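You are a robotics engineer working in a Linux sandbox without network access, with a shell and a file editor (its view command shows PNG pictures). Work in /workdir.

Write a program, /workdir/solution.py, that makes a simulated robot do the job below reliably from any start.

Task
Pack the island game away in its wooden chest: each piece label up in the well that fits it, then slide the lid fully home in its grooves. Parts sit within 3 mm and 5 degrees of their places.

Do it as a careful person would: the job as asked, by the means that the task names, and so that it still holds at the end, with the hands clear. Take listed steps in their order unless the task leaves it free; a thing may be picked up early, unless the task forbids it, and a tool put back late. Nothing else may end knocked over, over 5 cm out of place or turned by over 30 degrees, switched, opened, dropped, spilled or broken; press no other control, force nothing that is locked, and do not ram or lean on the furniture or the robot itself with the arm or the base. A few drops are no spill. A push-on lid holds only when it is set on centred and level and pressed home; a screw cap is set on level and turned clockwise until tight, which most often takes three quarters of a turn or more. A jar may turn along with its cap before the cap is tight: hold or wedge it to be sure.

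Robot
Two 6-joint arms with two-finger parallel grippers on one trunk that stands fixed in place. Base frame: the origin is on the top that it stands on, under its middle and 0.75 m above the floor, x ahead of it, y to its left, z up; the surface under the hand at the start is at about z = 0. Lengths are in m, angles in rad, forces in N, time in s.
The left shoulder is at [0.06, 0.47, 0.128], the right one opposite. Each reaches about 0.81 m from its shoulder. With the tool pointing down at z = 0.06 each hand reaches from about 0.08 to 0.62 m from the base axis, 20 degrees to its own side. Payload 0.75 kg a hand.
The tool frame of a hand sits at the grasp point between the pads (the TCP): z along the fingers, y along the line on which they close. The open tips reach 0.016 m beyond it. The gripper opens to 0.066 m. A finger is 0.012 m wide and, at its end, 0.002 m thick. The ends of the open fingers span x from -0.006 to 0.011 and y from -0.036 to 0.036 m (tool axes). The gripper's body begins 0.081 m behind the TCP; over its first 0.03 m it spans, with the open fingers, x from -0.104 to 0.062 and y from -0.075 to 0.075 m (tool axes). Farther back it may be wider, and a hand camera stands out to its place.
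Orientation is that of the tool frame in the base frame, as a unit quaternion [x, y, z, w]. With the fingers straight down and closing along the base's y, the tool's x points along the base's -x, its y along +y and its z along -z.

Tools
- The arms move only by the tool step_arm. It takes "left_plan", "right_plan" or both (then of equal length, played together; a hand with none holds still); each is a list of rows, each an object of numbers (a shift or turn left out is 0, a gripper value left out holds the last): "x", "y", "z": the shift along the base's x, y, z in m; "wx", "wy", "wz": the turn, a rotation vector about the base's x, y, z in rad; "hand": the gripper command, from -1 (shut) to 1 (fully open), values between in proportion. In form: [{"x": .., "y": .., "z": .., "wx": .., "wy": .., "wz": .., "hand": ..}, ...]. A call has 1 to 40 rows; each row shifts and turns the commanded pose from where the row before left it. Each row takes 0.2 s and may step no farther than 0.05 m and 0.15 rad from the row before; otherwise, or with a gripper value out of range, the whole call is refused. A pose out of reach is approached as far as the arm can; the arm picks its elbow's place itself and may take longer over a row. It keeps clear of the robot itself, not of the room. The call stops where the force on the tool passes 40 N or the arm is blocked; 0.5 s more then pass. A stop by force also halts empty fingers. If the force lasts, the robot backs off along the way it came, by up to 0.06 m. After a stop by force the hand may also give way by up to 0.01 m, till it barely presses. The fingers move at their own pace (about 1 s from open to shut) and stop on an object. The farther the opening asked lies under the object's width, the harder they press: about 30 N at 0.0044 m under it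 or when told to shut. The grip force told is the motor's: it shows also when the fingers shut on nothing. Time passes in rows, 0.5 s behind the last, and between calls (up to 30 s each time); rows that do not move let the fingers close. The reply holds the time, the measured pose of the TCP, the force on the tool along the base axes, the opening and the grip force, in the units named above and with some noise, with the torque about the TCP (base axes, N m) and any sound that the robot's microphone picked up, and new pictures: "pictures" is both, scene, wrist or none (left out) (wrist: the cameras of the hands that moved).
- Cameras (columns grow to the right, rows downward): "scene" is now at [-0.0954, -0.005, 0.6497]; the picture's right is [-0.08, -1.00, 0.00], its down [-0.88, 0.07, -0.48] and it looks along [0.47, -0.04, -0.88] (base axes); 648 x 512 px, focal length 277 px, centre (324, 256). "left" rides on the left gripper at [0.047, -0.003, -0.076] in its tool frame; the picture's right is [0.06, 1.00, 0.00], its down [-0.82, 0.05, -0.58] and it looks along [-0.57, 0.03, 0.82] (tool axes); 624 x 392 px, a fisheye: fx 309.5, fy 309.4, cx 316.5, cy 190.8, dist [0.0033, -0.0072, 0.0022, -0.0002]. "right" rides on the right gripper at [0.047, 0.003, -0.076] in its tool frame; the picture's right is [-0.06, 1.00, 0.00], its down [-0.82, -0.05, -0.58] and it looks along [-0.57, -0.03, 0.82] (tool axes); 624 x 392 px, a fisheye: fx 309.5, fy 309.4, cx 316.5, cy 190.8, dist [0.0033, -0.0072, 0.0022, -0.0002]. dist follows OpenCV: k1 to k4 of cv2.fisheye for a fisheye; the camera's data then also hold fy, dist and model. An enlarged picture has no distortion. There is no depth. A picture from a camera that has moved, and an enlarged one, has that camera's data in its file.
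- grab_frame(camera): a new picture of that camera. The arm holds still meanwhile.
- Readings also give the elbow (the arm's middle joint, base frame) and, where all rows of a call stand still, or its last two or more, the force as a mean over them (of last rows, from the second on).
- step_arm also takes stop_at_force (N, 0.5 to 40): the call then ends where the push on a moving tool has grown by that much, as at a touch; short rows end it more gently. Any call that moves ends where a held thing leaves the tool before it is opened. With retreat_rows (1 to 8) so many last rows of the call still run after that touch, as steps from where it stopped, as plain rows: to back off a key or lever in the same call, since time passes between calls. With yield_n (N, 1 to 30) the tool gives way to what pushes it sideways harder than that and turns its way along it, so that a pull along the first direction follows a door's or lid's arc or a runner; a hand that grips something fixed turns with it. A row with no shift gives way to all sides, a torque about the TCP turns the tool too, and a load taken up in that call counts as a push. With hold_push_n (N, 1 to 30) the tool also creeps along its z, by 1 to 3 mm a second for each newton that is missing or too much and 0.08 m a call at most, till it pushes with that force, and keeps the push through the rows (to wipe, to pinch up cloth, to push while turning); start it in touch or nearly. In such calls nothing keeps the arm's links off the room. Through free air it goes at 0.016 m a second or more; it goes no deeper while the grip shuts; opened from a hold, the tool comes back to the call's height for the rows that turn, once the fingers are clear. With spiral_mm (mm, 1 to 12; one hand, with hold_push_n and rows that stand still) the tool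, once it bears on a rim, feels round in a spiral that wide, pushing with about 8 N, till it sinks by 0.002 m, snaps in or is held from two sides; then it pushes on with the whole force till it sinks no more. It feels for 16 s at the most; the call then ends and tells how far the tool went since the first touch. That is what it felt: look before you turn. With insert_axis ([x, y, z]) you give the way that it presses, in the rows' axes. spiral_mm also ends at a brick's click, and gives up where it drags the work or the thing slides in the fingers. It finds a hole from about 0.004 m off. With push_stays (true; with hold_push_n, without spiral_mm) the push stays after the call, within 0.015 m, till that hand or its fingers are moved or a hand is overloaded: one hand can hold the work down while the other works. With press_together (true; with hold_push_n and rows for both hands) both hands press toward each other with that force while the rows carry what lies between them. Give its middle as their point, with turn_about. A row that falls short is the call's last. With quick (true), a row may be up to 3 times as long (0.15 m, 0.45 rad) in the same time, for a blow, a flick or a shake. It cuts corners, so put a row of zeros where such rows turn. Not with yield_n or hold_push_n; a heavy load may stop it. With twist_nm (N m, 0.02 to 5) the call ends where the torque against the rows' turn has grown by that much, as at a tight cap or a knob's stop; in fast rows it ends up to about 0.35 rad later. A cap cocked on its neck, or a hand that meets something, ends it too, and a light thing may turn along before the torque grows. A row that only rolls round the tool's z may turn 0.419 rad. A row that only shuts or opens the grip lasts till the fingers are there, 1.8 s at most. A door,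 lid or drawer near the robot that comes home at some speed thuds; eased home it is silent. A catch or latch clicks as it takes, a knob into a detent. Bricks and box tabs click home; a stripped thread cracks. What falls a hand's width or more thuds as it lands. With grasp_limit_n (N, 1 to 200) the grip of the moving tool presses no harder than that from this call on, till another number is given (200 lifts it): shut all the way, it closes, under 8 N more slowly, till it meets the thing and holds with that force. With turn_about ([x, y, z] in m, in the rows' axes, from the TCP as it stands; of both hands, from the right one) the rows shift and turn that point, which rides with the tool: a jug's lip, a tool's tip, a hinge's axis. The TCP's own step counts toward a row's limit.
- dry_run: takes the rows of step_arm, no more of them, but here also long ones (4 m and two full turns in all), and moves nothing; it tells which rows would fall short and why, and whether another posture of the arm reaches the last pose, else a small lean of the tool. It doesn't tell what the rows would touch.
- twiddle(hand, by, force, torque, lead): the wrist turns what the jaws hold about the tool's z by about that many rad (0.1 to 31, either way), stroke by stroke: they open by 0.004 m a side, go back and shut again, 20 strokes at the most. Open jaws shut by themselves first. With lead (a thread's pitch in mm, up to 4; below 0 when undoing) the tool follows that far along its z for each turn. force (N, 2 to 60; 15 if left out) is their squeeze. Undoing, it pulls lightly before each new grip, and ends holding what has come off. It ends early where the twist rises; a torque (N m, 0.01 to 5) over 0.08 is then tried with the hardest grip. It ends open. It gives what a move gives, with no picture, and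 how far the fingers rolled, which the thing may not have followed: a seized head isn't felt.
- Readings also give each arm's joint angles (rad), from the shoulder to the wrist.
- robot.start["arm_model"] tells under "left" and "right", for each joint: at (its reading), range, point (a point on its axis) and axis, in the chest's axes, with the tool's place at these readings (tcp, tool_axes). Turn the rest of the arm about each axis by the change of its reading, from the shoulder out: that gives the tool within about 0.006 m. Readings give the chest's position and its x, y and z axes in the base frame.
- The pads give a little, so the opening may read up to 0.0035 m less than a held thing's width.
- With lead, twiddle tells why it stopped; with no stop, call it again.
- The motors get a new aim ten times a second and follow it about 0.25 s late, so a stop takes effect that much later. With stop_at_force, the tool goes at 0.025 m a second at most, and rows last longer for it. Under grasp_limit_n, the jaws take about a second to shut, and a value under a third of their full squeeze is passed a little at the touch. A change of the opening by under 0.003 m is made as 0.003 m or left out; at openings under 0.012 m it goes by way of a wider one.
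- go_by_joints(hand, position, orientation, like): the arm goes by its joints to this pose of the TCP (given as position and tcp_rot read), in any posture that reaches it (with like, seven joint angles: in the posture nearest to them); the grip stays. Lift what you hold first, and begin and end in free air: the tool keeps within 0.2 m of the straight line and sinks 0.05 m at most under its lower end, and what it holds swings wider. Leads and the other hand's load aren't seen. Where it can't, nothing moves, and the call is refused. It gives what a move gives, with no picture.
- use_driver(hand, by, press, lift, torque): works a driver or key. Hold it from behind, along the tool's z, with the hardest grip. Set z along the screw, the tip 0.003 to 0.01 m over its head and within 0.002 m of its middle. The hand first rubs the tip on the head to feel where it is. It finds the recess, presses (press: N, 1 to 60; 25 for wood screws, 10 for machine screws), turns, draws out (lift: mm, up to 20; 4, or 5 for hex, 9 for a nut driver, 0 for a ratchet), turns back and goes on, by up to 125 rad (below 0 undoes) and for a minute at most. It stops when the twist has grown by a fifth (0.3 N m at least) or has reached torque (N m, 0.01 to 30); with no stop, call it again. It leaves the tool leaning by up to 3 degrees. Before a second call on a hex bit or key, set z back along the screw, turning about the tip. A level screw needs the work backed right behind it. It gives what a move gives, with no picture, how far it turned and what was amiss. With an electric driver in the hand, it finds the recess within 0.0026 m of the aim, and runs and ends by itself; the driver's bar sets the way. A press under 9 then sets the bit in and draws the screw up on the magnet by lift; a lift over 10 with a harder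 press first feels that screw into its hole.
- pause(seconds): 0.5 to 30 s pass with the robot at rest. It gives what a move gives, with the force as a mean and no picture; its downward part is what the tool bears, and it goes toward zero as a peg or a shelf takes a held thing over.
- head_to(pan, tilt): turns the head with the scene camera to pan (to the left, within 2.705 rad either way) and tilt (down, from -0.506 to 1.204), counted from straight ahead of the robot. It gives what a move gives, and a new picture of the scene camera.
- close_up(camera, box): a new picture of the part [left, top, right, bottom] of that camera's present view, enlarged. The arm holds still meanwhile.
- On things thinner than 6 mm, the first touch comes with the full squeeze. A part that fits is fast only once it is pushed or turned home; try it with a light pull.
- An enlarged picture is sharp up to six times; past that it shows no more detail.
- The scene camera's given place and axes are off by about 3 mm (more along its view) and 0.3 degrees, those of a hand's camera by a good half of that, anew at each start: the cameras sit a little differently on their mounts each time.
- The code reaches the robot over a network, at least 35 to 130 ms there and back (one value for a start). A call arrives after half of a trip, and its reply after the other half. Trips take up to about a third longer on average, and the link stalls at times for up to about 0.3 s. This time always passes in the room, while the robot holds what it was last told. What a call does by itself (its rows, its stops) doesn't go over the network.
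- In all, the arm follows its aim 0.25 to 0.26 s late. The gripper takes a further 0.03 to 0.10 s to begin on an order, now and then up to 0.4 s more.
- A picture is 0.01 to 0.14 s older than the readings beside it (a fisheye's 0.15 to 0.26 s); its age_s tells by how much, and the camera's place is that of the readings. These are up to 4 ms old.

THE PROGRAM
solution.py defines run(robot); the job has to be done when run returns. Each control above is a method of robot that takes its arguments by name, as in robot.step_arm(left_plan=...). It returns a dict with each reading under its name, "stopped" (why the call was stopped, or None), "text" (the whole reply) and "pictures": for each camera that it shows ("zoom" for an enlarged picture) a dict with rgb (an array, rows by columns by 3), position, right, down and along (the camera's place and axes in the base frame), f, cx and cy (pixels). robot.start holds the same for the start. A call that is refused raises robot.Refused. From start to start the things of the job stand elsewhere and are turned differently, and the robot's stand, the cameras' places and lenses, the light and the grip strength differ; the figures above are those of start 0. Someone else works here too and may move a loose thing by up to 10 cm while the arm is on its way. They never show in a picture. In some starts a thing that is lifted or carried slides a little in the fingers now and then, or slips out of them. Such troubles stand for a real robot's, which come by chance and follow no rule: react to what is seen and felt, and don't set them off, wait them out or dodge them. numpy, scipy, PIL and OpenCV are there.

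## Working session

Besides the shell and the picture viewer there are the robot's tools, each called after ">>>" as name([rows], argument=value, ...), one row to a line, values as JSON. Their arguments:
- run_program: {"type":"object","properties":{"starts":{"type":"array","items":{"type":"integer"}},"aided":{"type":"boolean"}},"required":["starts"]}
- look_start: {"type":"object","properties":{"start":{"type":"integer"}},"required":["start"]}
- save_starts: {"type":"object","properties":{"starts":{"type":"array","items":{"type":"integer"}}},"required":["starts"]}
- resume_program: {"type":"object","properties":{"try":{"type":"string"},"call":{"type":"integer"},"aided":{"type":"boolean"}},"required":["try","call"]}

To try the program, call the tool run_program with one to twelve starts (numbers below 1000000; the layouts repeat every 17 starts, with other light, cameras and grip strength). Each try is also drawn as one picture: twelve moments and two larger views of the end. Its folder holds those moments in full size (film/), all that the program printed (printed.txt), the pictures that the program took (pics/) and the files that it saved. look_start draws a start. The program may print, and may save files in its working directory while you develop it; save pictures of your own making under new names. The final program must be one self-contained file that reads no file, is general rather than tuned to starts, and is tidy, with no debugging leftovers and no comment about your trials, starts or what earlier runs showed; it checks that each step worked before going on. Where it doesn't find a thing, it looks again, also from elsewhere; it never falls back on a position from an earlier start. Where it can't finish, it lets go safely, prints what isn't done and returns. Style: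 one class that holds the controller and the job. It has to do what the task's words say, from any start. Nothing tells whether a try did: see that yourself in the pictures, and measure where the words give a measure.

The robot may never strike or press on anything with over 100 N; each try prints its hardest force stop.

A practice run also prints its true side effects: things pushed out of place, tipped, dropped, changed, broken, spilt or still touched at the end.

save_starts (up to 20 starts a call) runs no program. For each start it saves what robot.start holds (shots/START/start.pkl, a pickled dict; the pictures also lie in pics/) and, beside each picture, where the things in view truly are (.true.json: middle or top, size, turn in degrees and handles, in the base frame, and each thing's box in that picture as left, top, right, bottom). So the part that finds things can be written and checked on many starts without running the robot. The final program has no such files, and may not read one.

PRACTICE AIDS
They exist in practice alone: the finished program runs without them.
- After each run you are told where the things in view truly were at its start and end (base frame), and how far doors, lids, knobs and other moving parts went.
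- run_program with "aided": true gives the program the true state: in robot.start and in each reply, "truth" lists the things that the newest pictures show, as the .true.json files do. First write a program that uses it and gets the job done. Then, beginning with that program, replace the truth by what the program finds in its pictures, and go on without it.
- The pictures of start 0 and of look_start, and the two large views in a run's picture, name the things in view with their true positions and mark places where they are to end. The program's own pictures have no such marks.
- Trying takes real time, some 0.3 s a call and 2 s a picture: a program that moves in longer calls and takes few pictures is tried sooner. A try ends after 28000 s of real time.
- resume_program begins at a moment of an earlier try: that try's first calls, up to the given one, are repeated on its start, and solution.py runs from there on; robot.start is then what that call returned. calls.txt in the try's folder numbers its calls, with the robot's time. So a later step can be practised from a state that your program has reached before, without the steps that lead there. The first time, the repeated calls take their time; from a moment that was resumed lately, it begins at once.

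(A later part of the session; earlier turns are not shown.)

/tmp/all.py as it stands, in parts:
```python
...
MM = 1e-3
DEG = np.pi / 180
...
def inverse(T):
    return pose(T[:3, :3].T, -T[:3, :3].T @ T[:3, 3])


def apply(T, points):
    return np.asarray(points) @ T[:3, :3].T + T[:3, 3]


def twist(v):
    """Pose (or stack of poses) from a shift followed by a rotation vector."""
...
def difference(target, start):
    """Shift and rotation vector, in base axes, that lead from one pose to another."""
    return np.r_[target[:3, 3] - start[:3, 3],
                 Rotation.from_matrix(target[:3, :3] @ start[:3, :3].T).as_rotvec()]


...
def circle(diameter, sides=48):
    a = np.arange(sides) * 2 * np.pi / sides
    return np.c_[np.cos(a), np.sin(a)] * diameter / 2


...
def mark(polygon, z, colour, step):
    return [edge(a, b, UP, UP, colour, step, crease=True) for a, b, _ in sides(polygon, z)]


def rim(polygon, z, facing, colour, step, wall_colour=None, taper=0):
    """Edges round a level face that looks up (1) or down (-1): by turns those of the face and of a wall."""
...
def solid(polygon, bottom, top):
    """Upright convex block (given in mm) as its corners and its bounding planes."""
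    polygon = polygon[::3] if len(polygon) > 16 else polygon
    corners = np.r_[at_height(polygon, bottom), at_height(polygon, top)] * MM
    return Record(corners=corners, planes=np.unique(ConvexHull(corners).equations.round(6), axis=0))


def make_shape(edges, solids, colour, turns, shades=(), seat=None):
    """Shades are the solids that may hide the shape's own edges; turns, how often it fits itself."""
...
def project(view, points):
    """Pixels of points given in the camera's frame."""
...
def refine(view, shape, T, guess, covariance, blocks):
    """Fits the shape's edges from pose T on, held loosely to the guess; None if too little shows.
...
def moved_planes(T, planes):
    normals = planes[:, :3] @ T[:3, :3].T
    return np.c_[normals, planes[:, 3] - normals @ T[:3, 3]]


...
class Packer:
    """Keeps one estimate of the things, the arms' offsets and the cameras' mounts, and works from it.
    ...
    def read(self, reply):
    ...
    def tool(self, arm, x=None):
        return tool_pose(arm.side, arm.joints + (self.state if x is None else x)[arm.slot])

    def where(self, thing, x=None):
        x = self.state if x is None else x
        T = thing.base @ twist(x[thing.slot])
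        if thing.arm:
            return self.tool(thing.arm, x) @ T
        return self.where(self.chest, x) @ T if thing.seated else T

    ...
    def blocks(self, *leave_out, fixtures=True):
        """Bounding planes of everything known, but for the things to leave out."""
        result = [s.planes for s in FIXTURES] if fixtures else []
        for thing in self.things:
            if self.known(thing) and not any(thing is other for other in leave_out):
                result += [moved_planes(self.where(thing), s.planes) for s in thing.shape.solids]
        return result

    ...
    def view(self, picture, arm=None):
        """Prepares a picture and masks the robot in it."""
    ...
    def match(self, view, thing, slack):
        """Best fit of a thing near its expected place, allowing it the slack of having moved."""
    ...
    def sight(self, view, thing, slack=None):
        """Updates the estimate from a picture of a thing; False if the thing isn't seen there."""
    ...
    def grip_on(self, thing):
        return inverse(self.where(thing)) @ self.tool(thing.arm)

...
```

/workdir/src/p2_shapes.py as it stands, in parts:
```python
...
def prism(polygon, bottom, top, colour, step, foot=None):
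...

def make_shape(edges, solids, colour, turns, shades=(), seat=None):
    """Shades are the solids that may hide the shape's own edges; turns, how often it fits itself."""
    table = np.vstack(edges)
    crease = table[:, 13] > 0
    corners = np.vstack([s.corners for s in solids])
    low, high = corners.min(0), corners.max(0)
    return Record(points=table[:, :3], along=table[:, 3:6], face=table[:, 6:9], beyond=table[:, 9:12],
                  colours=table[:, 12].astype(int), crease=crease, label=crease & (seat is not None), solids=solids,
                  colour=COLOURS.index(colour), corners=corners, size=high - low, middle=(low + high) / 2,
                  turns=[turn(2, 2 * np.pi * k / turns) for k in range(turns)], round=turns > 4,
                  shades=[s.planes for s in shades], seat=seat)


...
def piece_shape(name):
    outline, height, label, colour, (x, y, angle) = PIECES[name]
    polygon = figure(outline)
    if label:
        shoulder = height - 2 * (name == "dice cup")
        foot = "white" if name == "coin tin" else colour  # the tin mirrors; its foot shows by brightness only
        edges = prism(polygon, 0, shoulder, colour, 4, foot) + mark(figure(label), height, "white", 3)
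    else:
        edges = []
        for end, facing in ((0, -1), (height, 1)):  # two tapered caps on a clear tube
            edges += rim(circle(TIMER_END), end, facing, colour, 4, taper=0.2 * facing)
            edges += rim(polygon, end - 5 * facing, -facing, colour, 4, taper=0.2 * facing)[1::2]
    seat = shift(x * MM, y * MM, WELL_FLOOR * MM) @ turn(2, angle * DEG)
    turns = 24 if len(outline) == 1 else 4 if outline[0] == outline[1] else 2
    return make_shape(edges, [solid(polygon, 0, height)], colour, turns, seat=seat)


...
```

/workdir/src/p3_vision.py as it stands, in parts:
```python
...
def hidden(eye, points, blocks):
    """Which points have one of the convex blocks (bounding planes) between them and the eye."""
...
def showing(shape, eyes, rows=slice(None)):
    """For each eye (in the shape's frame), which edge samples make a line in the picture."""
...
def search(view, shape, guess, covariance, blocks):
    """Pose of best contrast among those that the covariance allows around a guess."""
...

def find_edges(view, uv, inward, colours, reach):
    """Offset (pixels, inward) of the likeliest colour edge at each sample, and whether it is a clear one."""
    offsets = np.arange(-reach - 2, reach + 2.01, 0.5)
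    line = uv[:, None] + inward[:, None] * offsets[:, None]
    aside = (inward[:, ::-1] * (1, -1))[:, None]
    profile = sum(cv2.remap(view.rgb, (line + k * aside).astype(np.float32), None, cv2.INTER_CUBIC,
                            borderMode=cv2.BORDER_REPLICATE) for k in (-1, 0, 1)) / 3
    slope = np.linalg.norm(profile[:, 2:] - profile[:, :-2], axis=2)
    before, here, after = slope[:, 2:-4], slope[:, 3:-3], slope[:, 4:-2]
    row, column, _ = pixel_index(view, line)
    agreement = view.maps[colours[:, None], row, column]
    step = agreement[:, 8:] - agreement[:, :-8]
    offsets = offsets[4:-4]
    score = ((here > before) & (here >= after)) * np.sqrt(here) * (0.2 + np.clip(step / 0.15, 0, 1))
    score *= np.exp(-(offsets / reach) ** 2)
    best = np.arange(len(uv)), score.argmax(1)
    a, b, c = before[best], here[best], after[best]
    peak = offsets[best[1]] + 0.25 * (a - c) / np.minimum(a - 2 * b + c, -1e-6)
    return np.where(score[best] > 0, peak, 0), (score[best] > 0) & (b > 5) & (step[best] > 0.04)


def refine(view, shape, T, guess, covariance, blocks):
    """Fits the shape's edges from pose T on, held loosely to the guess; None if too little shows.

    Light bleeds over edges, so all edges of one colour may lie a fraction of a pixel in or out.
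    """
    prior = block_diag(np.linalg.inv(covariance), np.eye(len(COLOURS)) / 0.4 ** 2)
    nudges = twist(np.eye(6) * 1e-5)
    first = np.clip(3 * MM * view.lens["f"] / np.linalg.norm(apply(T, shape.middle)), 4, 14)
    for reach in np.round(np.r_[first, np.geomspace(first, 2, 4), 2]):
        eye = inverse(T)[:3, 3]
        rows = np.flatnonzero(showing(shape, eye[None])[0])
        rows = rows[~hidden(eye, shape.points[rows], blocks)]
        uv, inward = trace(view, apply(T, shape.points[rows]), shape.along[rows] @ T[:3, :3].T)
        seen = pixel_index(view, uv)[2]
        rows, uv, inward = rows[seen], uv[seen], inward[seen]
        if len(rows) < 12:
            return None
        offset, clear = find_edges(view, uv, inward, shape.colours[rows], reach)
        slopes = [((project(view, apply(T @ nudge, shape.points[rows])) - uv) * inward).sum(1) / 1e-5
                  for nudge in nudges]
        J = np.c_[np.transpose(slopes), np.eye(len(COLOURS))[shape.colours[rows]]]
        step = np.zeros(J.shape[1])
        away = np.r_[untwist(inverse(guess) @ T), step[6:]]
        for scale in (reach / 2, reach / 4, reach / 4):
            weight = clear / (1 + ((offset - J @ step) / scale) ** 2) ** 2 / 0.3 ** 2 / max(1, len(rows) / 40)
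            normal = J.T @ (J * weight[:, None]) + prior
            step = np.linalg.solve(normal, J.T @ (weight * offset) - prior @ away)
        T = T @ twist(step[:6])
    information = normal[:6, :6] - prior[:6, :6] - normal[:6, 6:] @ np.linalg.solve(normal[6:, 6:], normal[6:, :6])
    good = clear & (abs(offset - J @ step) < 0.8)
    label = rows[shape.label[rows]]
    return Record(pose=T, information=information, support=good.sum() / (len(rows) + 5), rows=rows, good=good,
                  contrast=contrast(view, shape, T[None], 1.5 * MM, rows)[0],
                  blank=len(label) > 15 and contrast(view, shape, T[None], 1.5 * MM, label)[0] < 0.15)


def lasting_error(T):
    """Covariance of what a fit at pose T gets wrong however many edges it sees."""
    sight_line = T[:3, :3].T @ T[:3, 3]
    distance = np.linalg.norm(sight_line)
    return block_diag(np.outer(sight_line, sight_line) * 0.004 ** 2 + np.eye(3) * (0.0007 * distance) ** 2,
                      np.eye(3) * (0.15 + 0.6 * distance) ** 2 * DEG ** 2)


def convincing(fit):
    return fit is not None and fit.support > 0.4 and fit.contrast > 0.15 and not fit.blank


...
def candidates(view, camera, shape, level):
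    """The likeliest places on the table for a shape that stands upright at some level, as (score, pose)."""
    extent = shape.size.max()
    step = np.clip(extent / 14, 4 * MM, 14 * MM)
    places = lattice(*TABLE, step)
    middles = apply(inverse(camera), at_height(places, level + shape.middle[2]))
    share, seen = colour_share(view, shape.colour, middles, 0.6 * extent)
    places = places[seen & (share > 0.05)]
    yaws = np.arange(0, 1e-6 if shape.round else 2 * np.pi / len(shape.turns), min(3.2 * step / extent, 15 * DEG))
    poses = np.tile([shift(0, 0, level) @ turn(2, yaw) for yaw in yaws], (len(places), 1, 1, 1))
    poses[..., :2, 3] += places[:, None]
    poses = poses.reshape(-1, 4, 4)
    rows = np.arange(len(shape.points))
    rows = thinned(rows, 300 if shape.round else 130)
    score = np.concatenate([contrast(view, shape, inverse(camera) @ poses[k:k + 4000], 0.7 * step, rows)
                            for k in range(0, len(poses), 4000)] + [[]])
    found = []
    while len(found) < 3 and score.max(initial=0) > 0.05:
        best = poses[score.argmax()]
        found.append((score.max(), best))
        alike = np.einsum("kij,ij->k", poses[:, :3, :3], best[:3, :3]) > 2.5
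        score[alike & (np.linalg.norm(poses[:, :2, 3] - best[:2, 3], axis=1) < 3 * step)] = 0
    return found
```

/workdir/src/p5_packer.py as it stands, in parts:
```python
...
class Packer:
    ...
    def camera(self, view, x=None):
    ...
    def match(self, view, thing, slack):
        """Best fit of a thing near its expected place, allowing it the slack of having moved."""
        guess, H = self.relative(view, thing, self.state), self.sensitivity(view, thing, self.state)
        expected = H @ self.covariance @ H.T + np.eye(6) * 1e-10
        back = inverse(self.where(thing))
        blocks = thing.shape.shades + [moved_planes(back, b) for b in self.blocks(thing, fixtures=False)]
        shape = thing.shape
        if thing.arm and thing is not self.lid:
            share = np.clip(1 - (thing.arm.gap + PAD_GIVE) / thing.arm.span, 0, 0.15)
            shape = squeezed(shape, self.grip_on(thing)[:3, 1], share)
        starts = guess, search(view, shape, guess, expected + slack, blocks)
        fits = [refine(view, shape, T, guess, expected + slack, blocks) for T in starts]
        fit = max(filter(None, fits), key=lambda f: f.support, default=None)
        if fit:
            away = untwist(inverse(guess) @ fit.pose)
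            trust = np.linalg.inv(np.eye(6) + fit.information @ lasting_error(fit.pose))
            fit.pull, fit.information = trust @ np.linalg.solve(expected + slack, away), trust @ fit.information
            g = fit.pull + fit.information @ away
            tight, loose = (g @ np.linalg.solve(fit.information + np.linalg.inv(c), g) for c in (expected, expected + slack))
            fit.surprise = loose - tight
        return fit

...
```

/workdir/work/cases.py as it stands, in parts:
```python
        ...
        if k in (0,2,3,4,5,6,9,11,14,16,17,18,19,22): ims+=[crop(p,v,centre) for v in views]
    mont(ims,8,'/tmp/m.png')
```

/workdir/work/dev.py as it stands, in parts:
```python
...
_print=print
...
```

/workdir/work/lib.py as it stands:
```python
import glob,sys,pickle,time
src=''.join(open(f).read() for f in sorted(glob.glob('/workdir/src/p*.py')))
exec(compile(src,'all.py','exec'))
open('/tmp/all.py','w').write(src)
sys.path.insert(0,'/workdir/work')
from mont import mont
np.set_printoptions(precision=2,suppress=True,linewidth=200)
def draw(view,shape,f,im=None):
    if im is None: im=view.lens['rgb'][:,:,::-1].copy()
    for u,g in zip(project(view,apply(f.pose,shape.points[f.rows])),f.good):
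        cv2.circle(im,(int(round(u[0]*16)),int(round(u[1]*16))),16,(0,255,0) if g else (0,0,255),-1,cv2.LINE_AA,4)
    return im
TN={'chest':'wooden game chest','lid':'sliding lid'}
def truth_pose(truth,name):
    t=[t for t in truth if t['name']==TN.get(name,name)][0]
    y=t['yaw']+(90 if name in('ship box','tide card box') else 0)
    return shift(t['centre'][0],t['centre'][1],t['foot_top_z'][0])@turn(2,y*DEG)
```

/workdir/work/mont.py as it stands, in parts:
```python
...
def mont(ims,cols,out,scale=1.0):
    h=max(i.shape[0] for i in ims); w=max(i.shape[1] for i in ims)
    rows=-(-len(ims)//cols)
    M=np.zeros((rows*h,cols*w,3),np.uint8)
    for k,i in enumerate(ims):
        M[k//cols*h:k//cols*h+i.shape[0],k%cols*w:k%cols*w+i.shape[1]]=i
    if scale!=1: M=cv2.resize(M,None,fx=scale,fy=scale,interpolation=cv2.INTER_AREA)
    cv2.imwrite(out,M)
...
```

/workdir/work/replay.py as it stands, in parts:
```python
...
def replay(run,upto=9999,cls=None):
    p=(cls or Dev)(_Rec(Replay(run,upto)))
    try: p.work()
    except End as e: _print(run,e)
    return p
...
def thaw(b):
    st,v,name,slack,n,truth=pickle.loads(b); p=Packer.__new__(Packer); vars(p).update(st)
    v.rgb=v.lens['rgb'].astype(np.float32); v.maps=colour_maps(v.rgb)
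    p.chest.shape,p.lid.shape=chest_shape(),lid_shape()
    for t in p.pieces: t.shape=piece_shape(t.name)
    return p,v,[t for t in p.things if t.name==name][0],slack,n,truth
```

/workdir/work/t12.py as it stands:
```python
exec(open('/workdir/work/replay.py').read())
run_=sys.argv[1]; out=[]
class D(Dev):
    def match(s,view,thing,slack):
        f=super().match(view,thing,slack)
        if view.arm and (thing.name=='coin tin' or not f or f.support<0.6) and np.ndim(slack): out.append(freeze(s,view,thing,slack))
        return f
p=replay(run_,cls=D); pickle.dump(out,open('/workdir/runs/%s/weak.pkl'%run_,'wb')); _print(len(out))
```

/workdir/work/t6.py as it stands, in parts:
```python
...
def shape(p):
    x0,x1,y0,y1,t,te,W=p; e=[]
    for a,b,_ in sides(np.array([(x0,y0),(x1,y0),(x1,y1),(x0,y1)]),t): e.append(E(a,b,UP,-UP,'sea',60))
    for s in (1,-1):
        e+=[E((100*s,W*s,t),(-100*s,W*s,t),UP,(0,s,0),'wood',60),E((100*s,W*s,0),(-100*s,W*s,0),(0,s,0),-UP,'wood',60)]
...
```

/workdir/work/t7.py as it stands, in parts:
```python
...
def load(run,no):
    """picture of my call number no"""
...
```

```bash
cd /workdir && cat /tmp/a.txt /tmp/b.txt; cat runs/016_start*/dev.txt | grep "see" | awk '{k=($4=="head"?"head":"hand"); n=$5; h=(index($0,"held")?"held":""); for(i=1;i<=NF;i++) if($i=="sup"){s=$(i+1);c=$(i+3)}; key=k" "n" "h; N[key]++; S[key]+=s; C[key]+=c; if(!(key in M)||s<M[key])M[key]=s; if(s<0.6)L[key]++} END{for(k in N) printf "%-22s n=%3d sup %.2f min %.2f con %.2f low %d\n",k,N[k],S[k]/N[k],M[k],C[k]/N[k],L[k]}' | sort
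```

```text
the coin tin is not where it was
the coin tin is not where it was
the coin tin is not seen in the hand
The game is packed and the lid is home.
20
the coin tin is not where it was
the lid is not seen in the hand
the lid is not seen in the hand
the lid is not seen in the hand
the lid is not seen in the hand
the lid is not seen in the hand
The game is packed and the lid is home.
14
hand NOTHING           n=  7 sup 0.41 min 0.06 con 0.18 low 5
hand chest             n=253 sup 0.80 min 0.38 con 0.41 low 5
hand coin              n= 24 sup 0.62 min 0.06 con 0.41 low 6
hand coin held         n= 26 sup 0.62 min 0.40 con 0.45 low 14
hand dice              n= 21 sup 0.91 min 0.76 con 0.60 low 0
hand dice held         n= 30 sup 0.75 min 0.54 con 0.47 low 1
hand is                n=  5 sup 0.45 min 0.40 con 0.35 low 5
hand lid               n= 12 sup 0.76 min 0.21 con 0.56 low 1
hand lid held          n= 51 sup 0.89 min 0.74 con 0.30 low 0
hand map               n= 18 sup 0.92 min 0.88 con 0.62 low 0
hand map held          n= 26 sup 0.91 min 0.82 con 0.58 low 0
hand not               n= 11 sup 0.90 min 0.87 con 0.12 low 0
hand pawn              n= 24 sup 0.87 min 0.48 con 0.65 low 1
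hand pawn held         n= 27 sup 0.87 min 0.69 con 0.59 low 0
hand sand              n= 12 sup 0.75 min 0.68 con 0.62 low 0
hand sand held         n= 22 sup 0.80 min 0.67 con 0.61 low 0
hand ship              n= 13 sup 0.93 min 0.87 con 0.67 low 0
hand ship held         n= 25 sup 0.89 min 0.79 con 0.60 low 0
hand tide              n= 12 sup 0.91 min 0.80 con 0.66 low 0
hand tide held         n= 25 sup 0.81 min 0.67 con 0.52 low 0
head chest             n= 32 sup 0.78 min 0.67 con 0.39 low 0
head coin              n= 14 sup 0.67 min 0.48 con 0.43 low 6
head dice              n= 10 sup 0.89 min 0.84 con 0.56 low 0
head lid               n=  9 sup 0.94 min 0.88 con 0.58 low 0
head lid held          n= 13 sup 0.95 min 0.95 con 0.66 low 0
head map               n= 10 sup 0.91 min 0.75 con 0.57 low 0
head pawn              n= 13 sup 0.79 min 0.42 con 0.57 low 3
head sand              n= 10 sup 0.82 min 0.61 con 0.60 low 0
head ship              n= 10 sup 0.92 min 0.85 con 0.65 low 0
head tide              n= 10 sup 0.88 min 0.79 con 0.56 low 0
```

```bash
cd /workdir && cat > work/t13.py <<'E'
exec(open('/workdir/work/replay.py').read())
ims=[]
for run_ in sys.argv[1:]:
  for b in pickle.load(open('/workdir/runs/%s/weak.pkl'%run_,'rb')):
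    p,v,t,slack,n,truth=thaw(b)
    if t.name!='coin tin' or not t.arm: continue
    f=p.match(v,t,slack); c=project(v,apply(f.pose,t.shape.middle)); s=2.2
    M=np.array([[s,0,200-s*c[0]],[0,s,200-s*c[1]]]); im=cv2.warpAffine(np.ascontiguousarray(v.lens['rgb'][:,:,::-1]),M,(400,400),flags=cv2.INTER_CUBIC)
    for u,g in zip(project(v,apply(f.pose,t.shape.points[f.rows])),f.good):
        u=M@np.r_[u,1]; cv2.circle(im,(int(u[0]*16),int(u[1]*16)),24,(0,255,0) if g else (0,0,255),-1,cv2.LINE_AA,4)
    cv2.putText(im,'%d %.2f'%(n,f.support),(5,20),0,0.7,(255,0,255),2); ims.append(im)
mont(ims[:12],4,'/tmp/m.png')
E
python3 work/t13.py 016_start3 016_start0
```

```text
(no output)
```

View /tmp/m.png

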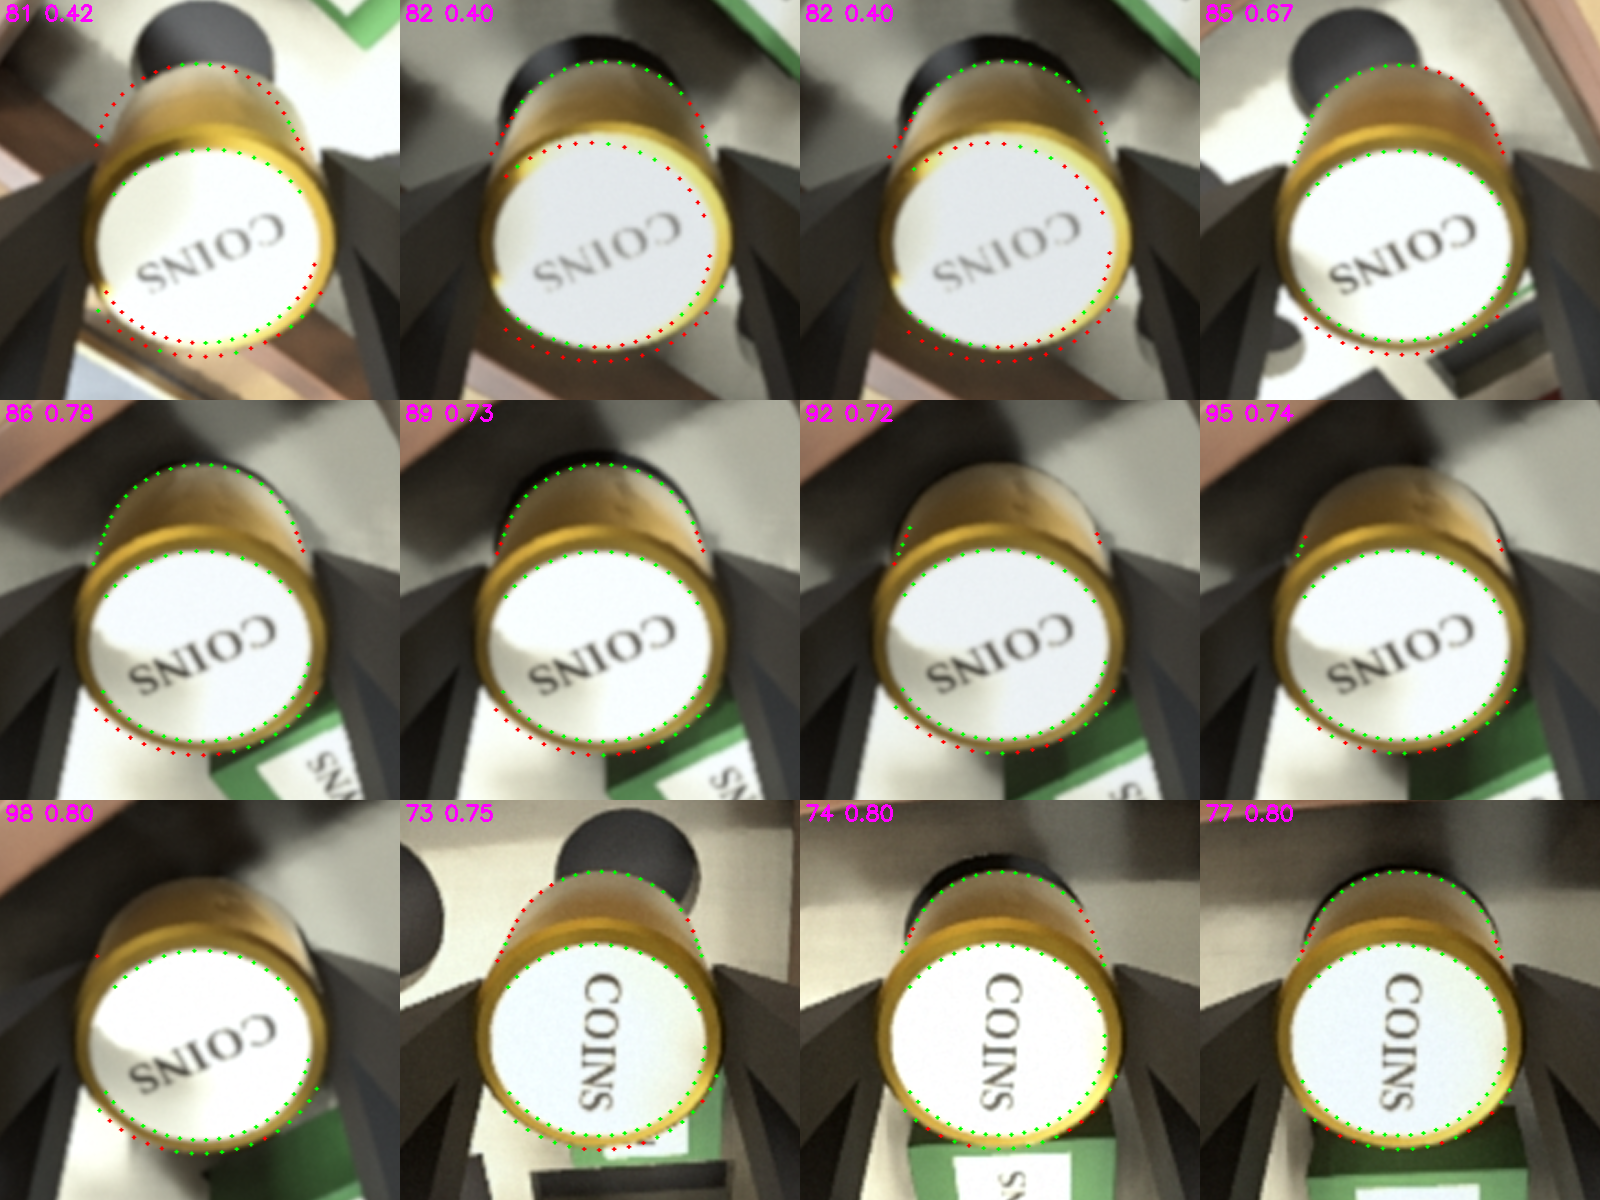

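```bash
cd /workdir && export OMP_NUM_THREADS=1; (python3 work/t12.py 016_start6 > /tmp/a.txt 2>&1 & python3 work/t12.py 016_start9 > /tmp/b.txt 2>&1; wait); cat > work/t14.py <<'E'
exec(open('/workdir/work/replay.py').read())
C=[]
for run_ in ('016_start0','016_start3','016_start6','016_start9'):
  for b in pickle.load(open('/workdir/runs/%s/weak.pkl'%run_,'rb')):
    p,v,t,slack,n,truth=thaw(b)
    if t.name!='coin tin' or t.seated: continue
    f=p.match(v,t,slack)
    if f and f.support>0.45:
        back=inverse(p.where(t)); blocks=[moved_planes(back,b) for b in p.blocks(t,fixtures=False)]
        C.append((v,f.pose,blocks,bool(t.arm)))
_print(len(C))
def shape(sh,fd,fz,ld=29):
    e=rim(circle(34),sh,1,'yellow',4)+rim(circle(fd),fz,-1,'yellow',4,'white')+mark(circle(ld),32,'white',3)
    return make_shape(e,[solid(circle(34),0,32)],'yellow',24,seat=np.eye(4))
cov=np.diag(np.r_[[3e-3]*3,[4*DEG]*3]**2)
for sh,fd,fz,ld in [(32,34,0,29),(31,34,0,29),(30.5,34,0,29),(30,34,0,29),(31,33,0,29),(30.5,33,0,29),(30,33,0,29),(30.5,32,0,29),(30.5,31,0,29),(30.5,33,1,29),(30.5,33,0,28.5),(30.5,33,0,29.5)]:
    s=shape(sh,fd,fz,ld); F=[refine(v,s,T,T,cov,b) for v,T,b,h in C]; h=np.array([c[3] for c in C]); S=np.array([f.support for f in F])
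    _print(sh,fd,fz,ld,'held %.3f free %.3f'%(S[h].mean(),S[~h].mean()),flush=True)
E
python3 work/t14.py
```

```text
31
32 34 0 29 held 0.680 free 0.742
31 34 0 29 held 0.695 free 0.771
30.5 34 0 29 held 0.691 free 0.772
30 34 0 29 held 0.674 free 0.765
31 33 0 29 held 0.692 free 0.768
30.5 33 0 29 held 0.684 free 0.769
30 33 0 29 held 0.663 free 0.765
30.5 32 0 29 held 0.672 free 0.769
30.5 31 0 29 held 0.653 free 0.764
30.5 33 1 29 held 0.684 free 0.772
30.5 33 0 28.5 held 0.694 free 0.776
30.5 33 0 29.5 held 0.668 free 0.757
```

```bash
cd /workdir && python3 - <<'E'
s=open('src/p2_shapes.py').read()
s=s.replace("""        shoulder = height - 2 * (name == "dice cup")
""","""        shoulder = height - {"dice cup": 2, "coin tin": 1}.get(name, 0)  # these two are rounded off
""")
open('src/p2_shapes.py','w').write(s)
s=open('src/p3_vision.py').read()
s=s.replace('''def lasting_error(T):''','''def best_fit(view, shape, guess, covariance, blocks):
    """Fits from the guess, from the pose of best contrast and, while the fit stays weak, from poses near by."""
    rng, root, best = np.random.default_rng(0), np.linalg.cholesky(covariance), None
    for k in range(22):
        if k < 2:
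            start = search(view, shape, guess, covariance, blocks) if k else guess
        elif best is None or best.support > 0.7:
            break
        else:
            start = best.pose @ twist(0.5 * root @ rng.normal(size=6))
        fit = refine(view, shape, start, guess, covariance, blocks)
        if fit and (best is None or fit.support > best.support):
            best = fit
    return best


def lasting_error(T):''')
s=s.replace('''    rows = np.flatnonzero(showing(shape, eye[None])[0])
        rows = rows[~hidden(eye, shape.points[rows], blocks)]''','''    facing = np.flatnonzero(showing(shape, eye[None])[0])
        rows = facing[~hidden(eye, shape.points[facing], blocks)]''')
s=s.replace('''support=good.sum() / (len(rows) + 5), rows=rows, good=good,
''','''support=good.sum() / (len(rows) + 5), rows=rows, good=good,
                  share=len(rows) / len(facing),
''')
s=s.replace('''    return fit is not None and fit.support > 0.4 and fit.contrast > 0.15 and not fit.blank''','''    return fit is not None and fit.support > (0.4 if fit.contrast > 0.15 else 0.75) and not fit.blank''')
s=s.replace('''np.arange(0, 1e-6 if shape.round else 2 * np.pi / len(shape.turns), min(3.2 * step / extent, 15 * DEG))''','''np.arange(0, 1e-6 if shape.round else 2 * np.pi / min(len(shape.turns), 2), min(3.2 * step / extent, 15 * DEG))''')
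open('src/p3_vision.py','w').write(s)
s=open('src/p5_packer.py').read()
s=s.replace('''        starts = guess, search(view, shape, guess, expected + slack, blocks)
        fits = [refine(view, shape, T, guess, expected + slack, blocks) for T in starts]
        fit = max(filter(None, fits), key=lambda f: f.support, default=None)
''','''        fit = best_fit(view, shape, guess, expected + slack, blocks)
''')
open('src/p5_packer.py','w').write(s)
E
cat > work/t15.py <<'E'
exec(open('/workdir/work/replay.py').read())
for run_ in sys.argv[1:]:
  for b in pickle.load(open('/workdir/runs/%s/weak.pkl'%run_,'rb')):
    p,v,t,slack,n,truth=thaw(b); t0=time.time()
    f=p.match(v,t,slack)
    if not f: continue
    d=difference(p.camera(v)@f.pose,p.where(t))
    _print(run_,n,t.name,'held' if t.arm else '','sup %.2f con %.2f'%(f.support,f.contrast),d[:3]*1e3,d[3:]/DEG,'%.1fs'%(time.time()-t0))
E
python3 work/t15.py 016_start3 016_start6 016_start9; python3 work/t13.py 016_start3 016_start6
```

```text
016_start3 53 coin tin  sup 0.74 con 0.44 [ 4.7  3.9 -0.4] [-0.   0.4 -0.9] 0.1s
016_start3 54 coin tin  sup 0.08 con 0.06 [ -1.9 -24.8   0.5] [ 0.1 -0.  -0.1] 0.3s
016_start3 57 coin tin  sup 0.07 con 0.04 [ 18.9 -19.2   1.4] [-0.2 -0.7  0.1] 0.3s
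016_start3 76 chest  sup 0.59 con 0.16 [-3.9  1.8  3.8] [0.2 0.1 0.2] 0.4s
016_start3 77 coin tin  sup 0.79 con 0.48 [-1.2 -1.   1.2] [0.3 0.3 1. ] 0.1s
016_start3 78 coin tin  sup 0.72 con 0.42 [-0.2  0.   0.6] [0.1 0.1 0.1] 0.1s
016_start3 81 coin tin held sup 0.64 con 0.35 [1.5 2.1 2.1] [ 0.4 -0.7 -0.5] 0.3s
016_start3 82 coin tin held sup 0.53 con 0.46 [0.5 2.  5.9] [-0.6 -5.7  0.4] 0.3s
016_start3 82 coin tin held sup 0.51 con 0.40 [1.2 1.6 2.2] [ 0.3 -5.4  0.1] 0.3s
016_start3 85 coin tin held sup 0.76 con 0.26 [-1.6  0.5 -0.1] [ 1.7  3.1 -0.2] 0.1s
016_start3 86 coin tin held sup 0.80 con 0.37 [-0.8 -0.  -0.1] [0.1 0.5 1. ] 0.1s
016_start3 89 coin tin held sup 0.77 con 0.41 [-0.1  0.1  0.3] [-0.1  0.2  0. ] 0.1s
016_start3 92 coin tin held sup 0.74 con 0.45 [-0.4  1.1  0.1] [ 1.7  0.8 -2.4] 0.1s
016_start3 95 coin tin held sup 0.78 con 0.42 [-0.2 -2.1  1.4] [-1.8  0.2  2.4] 0.1s
016_start3 98 coin tin held sup 0.83 con 0.45 [0.3 0.1 0.8] [ 0.1 -1.  -0. ] 0.1s
016_start3 100 coin tin  sup 0.84 con 0.50 [ 0.4 -0.8 -1.6] [ 0.1 -0.4 -0.1] 0.1s
016_start3 137 dice cup held sup 0.61 con 0.47 [ 0.7 -2.2 -1.5] [ 0.1 -0.2  0.3] 0.3s
016_start6 57 coin tin  sup 0.70 con 0.46 [-3.8  3.4  1.6] [ 0.1 -0.1  3.3] 0.2s
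016_start6 58 coin tin  sup 0.71 con 0.46 [-0.6  0.9  0.1] [0.1 0.3 0.3] 0.1s
016_start6 59 coin tin  sup 0.71 con 0.49 [ 0.6 -0.8  0.5] [0.1 0.  0.3] 0.1s
016_start6 62 coin tin held sup 0.56 con 0.43 [-3.3 -1.4  3.7] [ 0.3  5.8 -0.5] 0.3s
016_start6 63 coin tin held sup 0.59 con 0.40 [2.2 0.  2. ] [ 0.8 -3.3 -1.2] 0.3s
016_start6 66 coin tin held sup 0.57 con 0.39 [-0.3 -0.7  1.1] [-1.7  2.9 -0. ] 0.3s
016_start6 69 coin tin held sup 0.58 con 0.46 [-3.1 -0.1 -0.1] [-0.3  6.8  0.9] 0.3s
016_start6 71 coin tin held sup 0.60 con 0.44 [-0.8  2.3 -0.7] [2.1 2.3 0.3] 0.3s
016_start6 72 coin tin held sup 0.58 con 0.36 [-0.6  1.6 -0.1] [0.9 2.  0. ] 0.3s
016_start6 74 coin tin  sup 0.86 con 0.62 [ 1.8  0.6 -0.9] [-1.5 -1.8  0.2] 0.1s
016_start6 114 dice cup held sup 0.59 con 0.41 [-2.6  2.7  1.5] [1.7 1.8 5.1] 0.3s
016_start6 282 lid  sup 0.21 con 0.12 [ -1.6 -14.6  -0.3] [-0.   0.1  0. ] 0.3s
016_start9 62 pawn box  sup 0.49 con 0.37 [-1.3 -0.  -1.2] [ 0.   2.2 -0.1] 0.2s
016_start9 73 coin tin  sup 0.77 con 0.49 [-9.4 -4.   0.5] [ 0.   0.1 -5.3] 0.1s
016_start9 74 coin tin  sup 0.71 con 0.46 [ 0.1 -0.1  0.5] [ 0.  -0.1 -1. ] 0.1s
016_start9 77 coin tin held sup 0.54 con 0.28 [ 1.2 -0.5  1.2] [-0.8 -0.5 -0.3] 0.3s
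016_start9 78 coin tin held sup 0.61 con 0.38 [-0.1  0.5  3.8] [-0.7  0.1  0.1] 0.3s
016_start9 81 coin tin held sup 0.64 con 0.30 [0.2 1.  3.4] [-4.2 -0.4 -1.3] 0.3s
016_start9 84 coin tin held sup 0.55 con 0.53 [ 1.9 -3.8 -0.1] [-5.9 -3.7  0.5] 0.2s
016_start9 87 coin tin held sup 0.60 con 0.41 [ 2.8 -0.4 -1.6] [ 0.  -4.5 -0.1] 0.3s
016_start9 90 coin tin held sup 0.60 con 0.42 [ 0.1 -0.6  1. ] [-1.5 -0.3  0. ] 0.3s
016_start9 92 coin tin  sup 0.80 con 0.65 [ 0.1 -0.7 -0.4] [-0.6 -1.4  0. ] 0.1s
```

View /tmp/m.png

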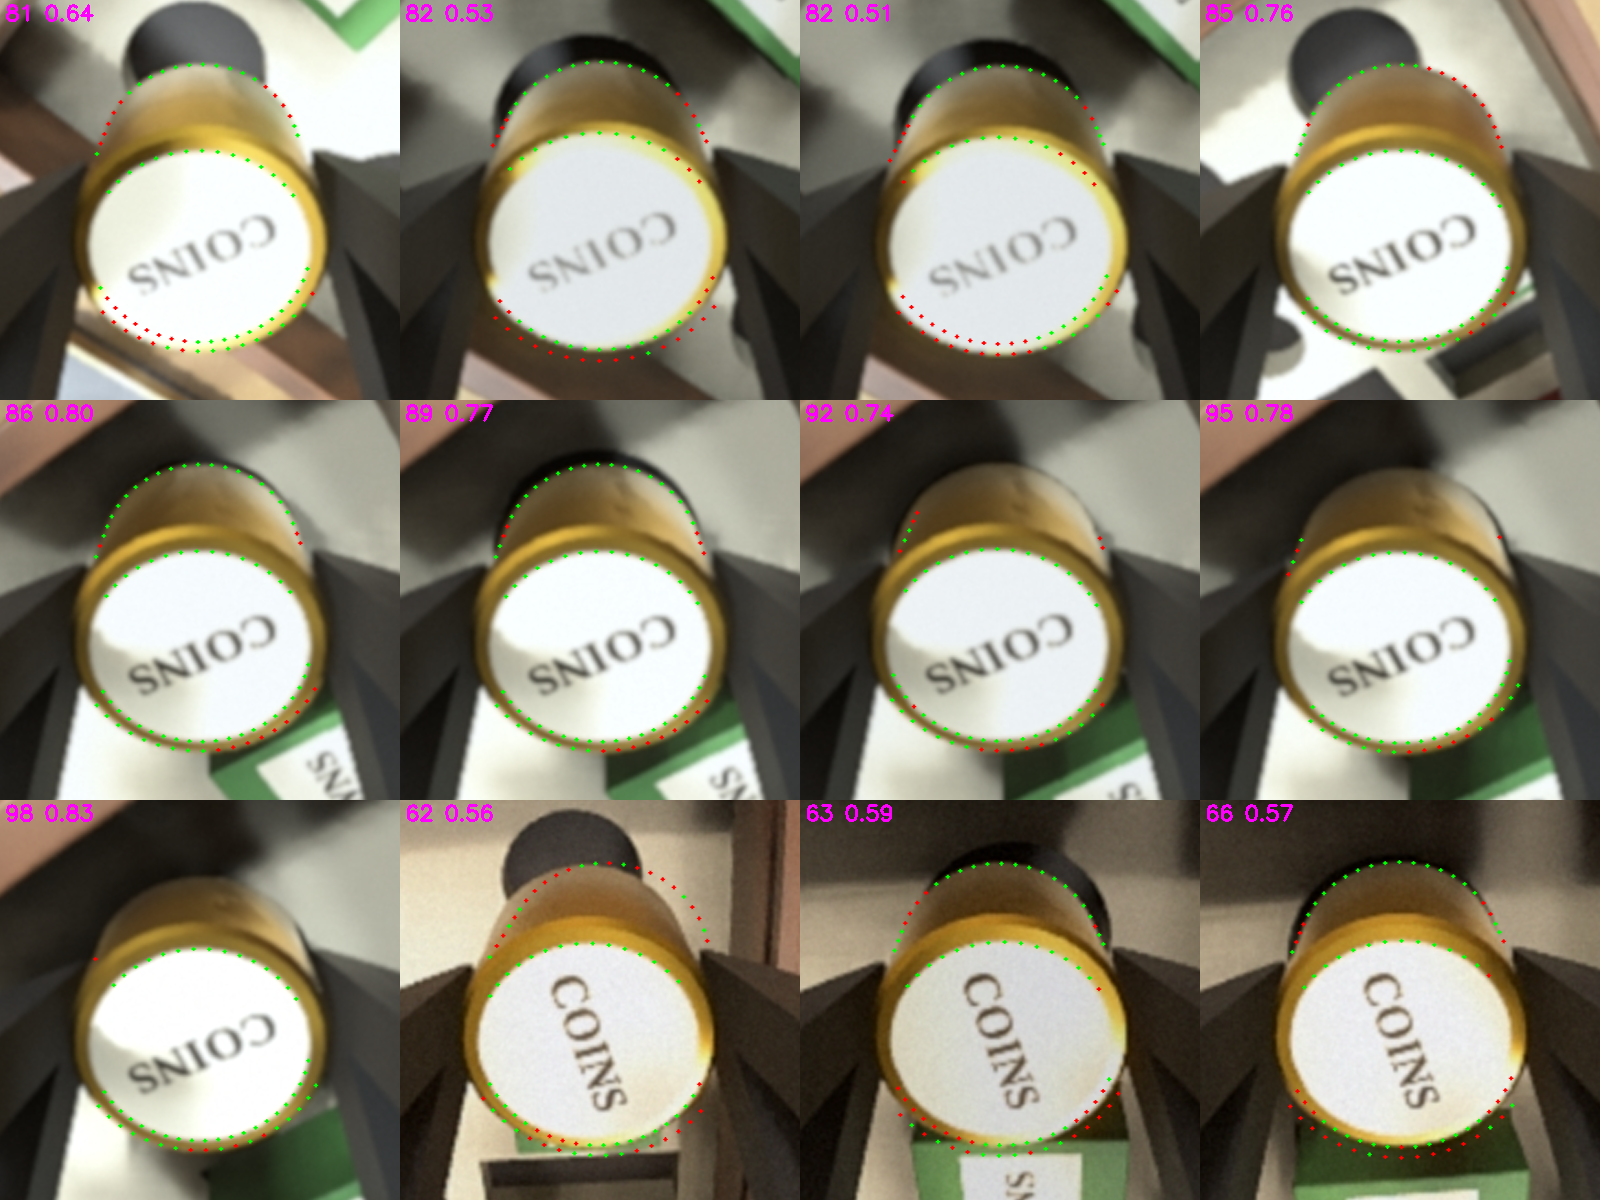

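```bash
cd /workdir && cat > work/t16.py <<'E'
exec(open('/workdir/work/replay.py').read())
np.set_printoptions(precision=1,suppress=True,linewidth=200)
ims=[]; tot=[]
for run_ in sys.argv[1:]:
  p=None; seen=set(); G=[]
  for b in pickle.load(open('/workdir/runs/%s/weak.pkl'%run_,'rb')):
    q,v,t,slack,n,truth=thaw(b)
    if t.name!='coin tin' or not t.arm or n in seen: continue
    seen.add(n)
    if p is None: p,piece=q,t
    for a,c in zip(p.arms,q.arms): a.joints,a.gap,a.parked=c.joints,c.gap,c.parked
    v.arm=piece.arm; p.chest.base=p.tool(piece.arm)@inverse(q.tool(t.arm))@q.where(q.chest); p.state[p.chest.slot]=0
    fs=[]; m=p.match; p.match=lambda *a:(fs.append(Packer.match(p,*a)),fs[-1])[1]
    ok=p.sight(v,piece); f=fs[-1]; T=inverse(p.grip_on(piece)); G.append(np.r_[T[:3,3]*1e3,T[:2,2]/DEG])
    _print(run_[4:],n,ok,'sup %.2f con %.2f surp %3.0f'%(f.support,f.contrast,f.surprise),'foot',T[:3,3]*1e3,'axis',T[:2,2]/DEG,'true tilt',truth['coin tin']['tilt'],'est %.0f'%(np.arccos(p.where(piece)[2,2])/DEG))
    c=project(v,apply(f.pose,t.shape.middle)); s=1.6
    M=np.array([[s,0,150-s*c[0]],[0,s,150-s*c[1]]]); im=cv2.warpAffine(np.ascontiguousarray(v.lens['rgb'][:,:,::-1]),M,(300,300),flags=cv2.INTER_CUBIC)
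    for u,g in zip(project(v,apply(f.pose,t.shape.points[f.rows])),f.good):
        u=M@np.r_[u,1]; cv2.circle(im,(int(u[0]*16),int(u[1]*16)),20,(0,255,0) if g else (0,0,255),-1,cv2.LINE_AA,4)
    ims.append(im)
  tot.append(np.std(G,0))
_print(np.array(tot)); mont(ims[:20],5,'/tmp/m.png')
E
python3 - <<'E'
s=open('/workdir/src/p2_shapes.py').read()
s=s.replace('''def make_shape(edges, solids, colour, turns, shades=(), seat=None):
    """Shades are the solids that may hide the shape's own edges; turns, how often it fits itself."""''','''def make_shape(edges, solids, colour, turns, shades=(), seat=None, shiny=False):
    """Shades are the solids that may hide the shape's own edges; turns, how often it fits itself."""''')
s=s.replace('''shades=[s.planes for s in shades], seat=seat)''','''shades=[s.planes for s in shades], seat=seat, shiny=~crease & shiny)''')
s=s.replace('''        foot = "white" if name == "coin tin" else colour  # the tin mirrors; its foot shows by brightness only
        edges = prism(polygon, 0, shoulder, colour, 4, foot) +''','''        edges = prism(polygon, 0, shoulder, colour, 4) +''')
s=s.replace('''colour, turns, seat=seat)''','''colour, turns, seat=seat, shiny=name == "coin tin")''')
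open('/workdir/src/p2_shapes.py','w').write(s)
s=open('/workdir/src/p3_vision.py').read()
s=s.replace('''def find_edges(view, uv, inward, colours, reach):''','''def find_edges(view, uv, inward, colours, shiny, reach):''')
s=s.replace('''    step = agreement[:, 8:] - agreement[:, :-8]
''','''    step = np.maximum(agreement[:, 8:] - agreement[:, :-8], np.where(shiny, 0.1, -1)[:, None])
''')
s=s.replace('''shape.colours[rows], reach)''','''shape.colours[rows], shape.shiny[rows], reach)''')
a=s.index('def best_fit'); b=s.index('def lasting_error')
s=s[:a]+'''def best_fit(view, shape, guess, covariance, blocks):
    """The best of three fits: close to the guess, which has a head start, near it, and by a wider search."""
    starts = (guess, 0.7, 0.06), (guess, 3, 0), (search(view, shape, guess, covariance, blocks), 3, 0)
    fits = [(refine(view, shape, T, reach * MM, guess, covariance, blocks), bonus) for T, reach, bonus in starts]
    return max(fits, key=lambda pair: pair[0].support + pair[1] if pair[0] else 0)[0]


'''+s[b:]
s=s.replace('def refine(view, shape, T, guess, covariance, blocks):','def refine(view, shape, T, within, guess, covariance, blocks):')
s=s.replace('first = np.clip(3 * MM * view.lens["f"] / np.linalg.norm(apply(T, shape.middle)), 4, 14)','first = np.clip(within * view.lens["f"] / np.linalg.norm(apply(T, shape.middle)), 3, 14)')
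open('/workdir/src/p3_vision.py','w').write(s)
E
python3 work/t16.py 016_start3 016_start6 016_start9 016_start0
```

```text
start3 81 True sup 0.83 con 0.38 surp   2 foot [ 2.3 -0.3 33.2] axis [ 0.1 -0.5] true tilt 3 est 2
start3 82 True sup 0.71 con 0.32 surp   8 foot [ 2.3 -0.4 33.1] axis [ 0.1 -0.3] true tilt 4 est 5
start3 85 True sup 0.88 con 0.35 surp  35 foot [ 2.8 -1.  33.1] axis [ 0.1 -0.3] true tilt 6 est 5
start3 86 True sup 0.84 con 0.34 surp  21 foot [ 3.1 -0.4 32.8] axis [ 0.5 -0.4] true tilt 1 est 1
start3 89 True sup 0.84 con 0.35 surp   2 foot [ 3.1 -0.3 32.8] axis [ 0.3 -0.4] true tilt 1 est 1
start3 92 True sup 0.80 con 0.42 surp   2 foot [ 3.1 -0.3 32.6] axis [ 0.3 -0.4] true tilt 1 est 1
start3 95 True sup 0.85 con 0.43 surp  26 foot [ 3.7 -0.8 32.5] axis [-0.3 -0.7] true tilt 1 est 1
start3 98 True sup 0.85 con 0.44 surp  11 foot [ 3.3 -0.7 32.6] axis [-0.1 -0.6] true tilt 1 est 1
start6 62 True sup 0.83 con 0.30 surp   0 foot [ 2.6  0.  32.7] axis [0.7 0.2] true tilt 1 est 1
start6 63 True sup 0.81 con 0.29 surp   2 foot [ 2.6  0.  32.6] axis [0.7 0.1] true tilt 3 est 3
start6 66 True sup 0.84 con 0.28 surp   4 foot [ 2.6 -0.  32.6] axis [0.6 0.2] true tilt 3 est 3
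start6 69 True sup 0.73 con 0.38 surp   8 foot [ 2.6 -0.1 32.6] axis [0.6 0.3] true tilt 2 est 2
start6 71 True sup 0.77 con 0.32 surp  29 foot [ 3.2  0.2 32.2] axis [-1.5 -0.5] true tilt 0 est 1
start6 72 True sup 0.57 con 0.33 surp  36 foot [ 4.8 -1.2 30.7] axis [-3.4  2.4] true tilt 1 est 6
start9 77 True sup 0.80 con 0.30 surp   1 foot [ 3.1  0.1 33.7] axis [ 0.7 -0.3] true tilt 1 est 1
start9 78 True sup 0.81 con 0.23 surp   5 foot [ 3.   0.  33.6] axis [ 0.6 -0.1] true tilt 1 est 0
start9 81 True sup 0.77 con 0.27 surp   5 foot [ 3.1  0.1 33.6] axis [ 0.6 -0. ] true tilt 1 est 0
start9 84 True sup 0.75 con 0.30 surp   3 foot [ 3.2  0.1 33.5] axis [ 0.5 -0.1] true tilt 1 est 0
start9 87 True sup 0.73 con 0.39 surp  38 foot [ 1.7  0.9 34.2] axis [ 2.3 -1.4] true tilt 2 est 0
start9 90 True sup 0.71 con 0.32 surp   6 foot [ 2.2  0.9 33.9] axis [ 1.5 -1.4] true tilt 4 est 3
start0 73 True sup 0.89 con 0.42 surp   2 foot [ 1.7 -0.6 34.1] axis [ 1.8 -0.7] true tilt 2 est 2
start0 74 True sup 0.89 con 0.38 surp   5 foot [ 1.7 -0.8 34.1] axis [ 1.7 -0.6] true tilt 1 est 1
start0 77 True sup 0.92 con 0.38 surp   4 foot [ 1.8 -0.7 34.1] axis [ 1.7 -0.6] true tilt 1 est 1
start0 80 True sup 0.91 con 0.50 surp  17 foot [ 2.6 -0.9 33.8] axis [ 1.  -0.5] true tilt 1 est 1
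start0 83 True sup 0.92 con 0.54 surp   8 foot [ 2.3 -0.8 34.1] axis [ 1.  -0.4] true tilt 1 est 1
[[0.4 0.2 0.2 0.2 0.1]
 [0.8 0.5 0.7 1.5 0.9]
 [0.6 0.4 0.3 0.7 0.6]
 [0.4 0.1 0.1 0.4 0.1]]
```

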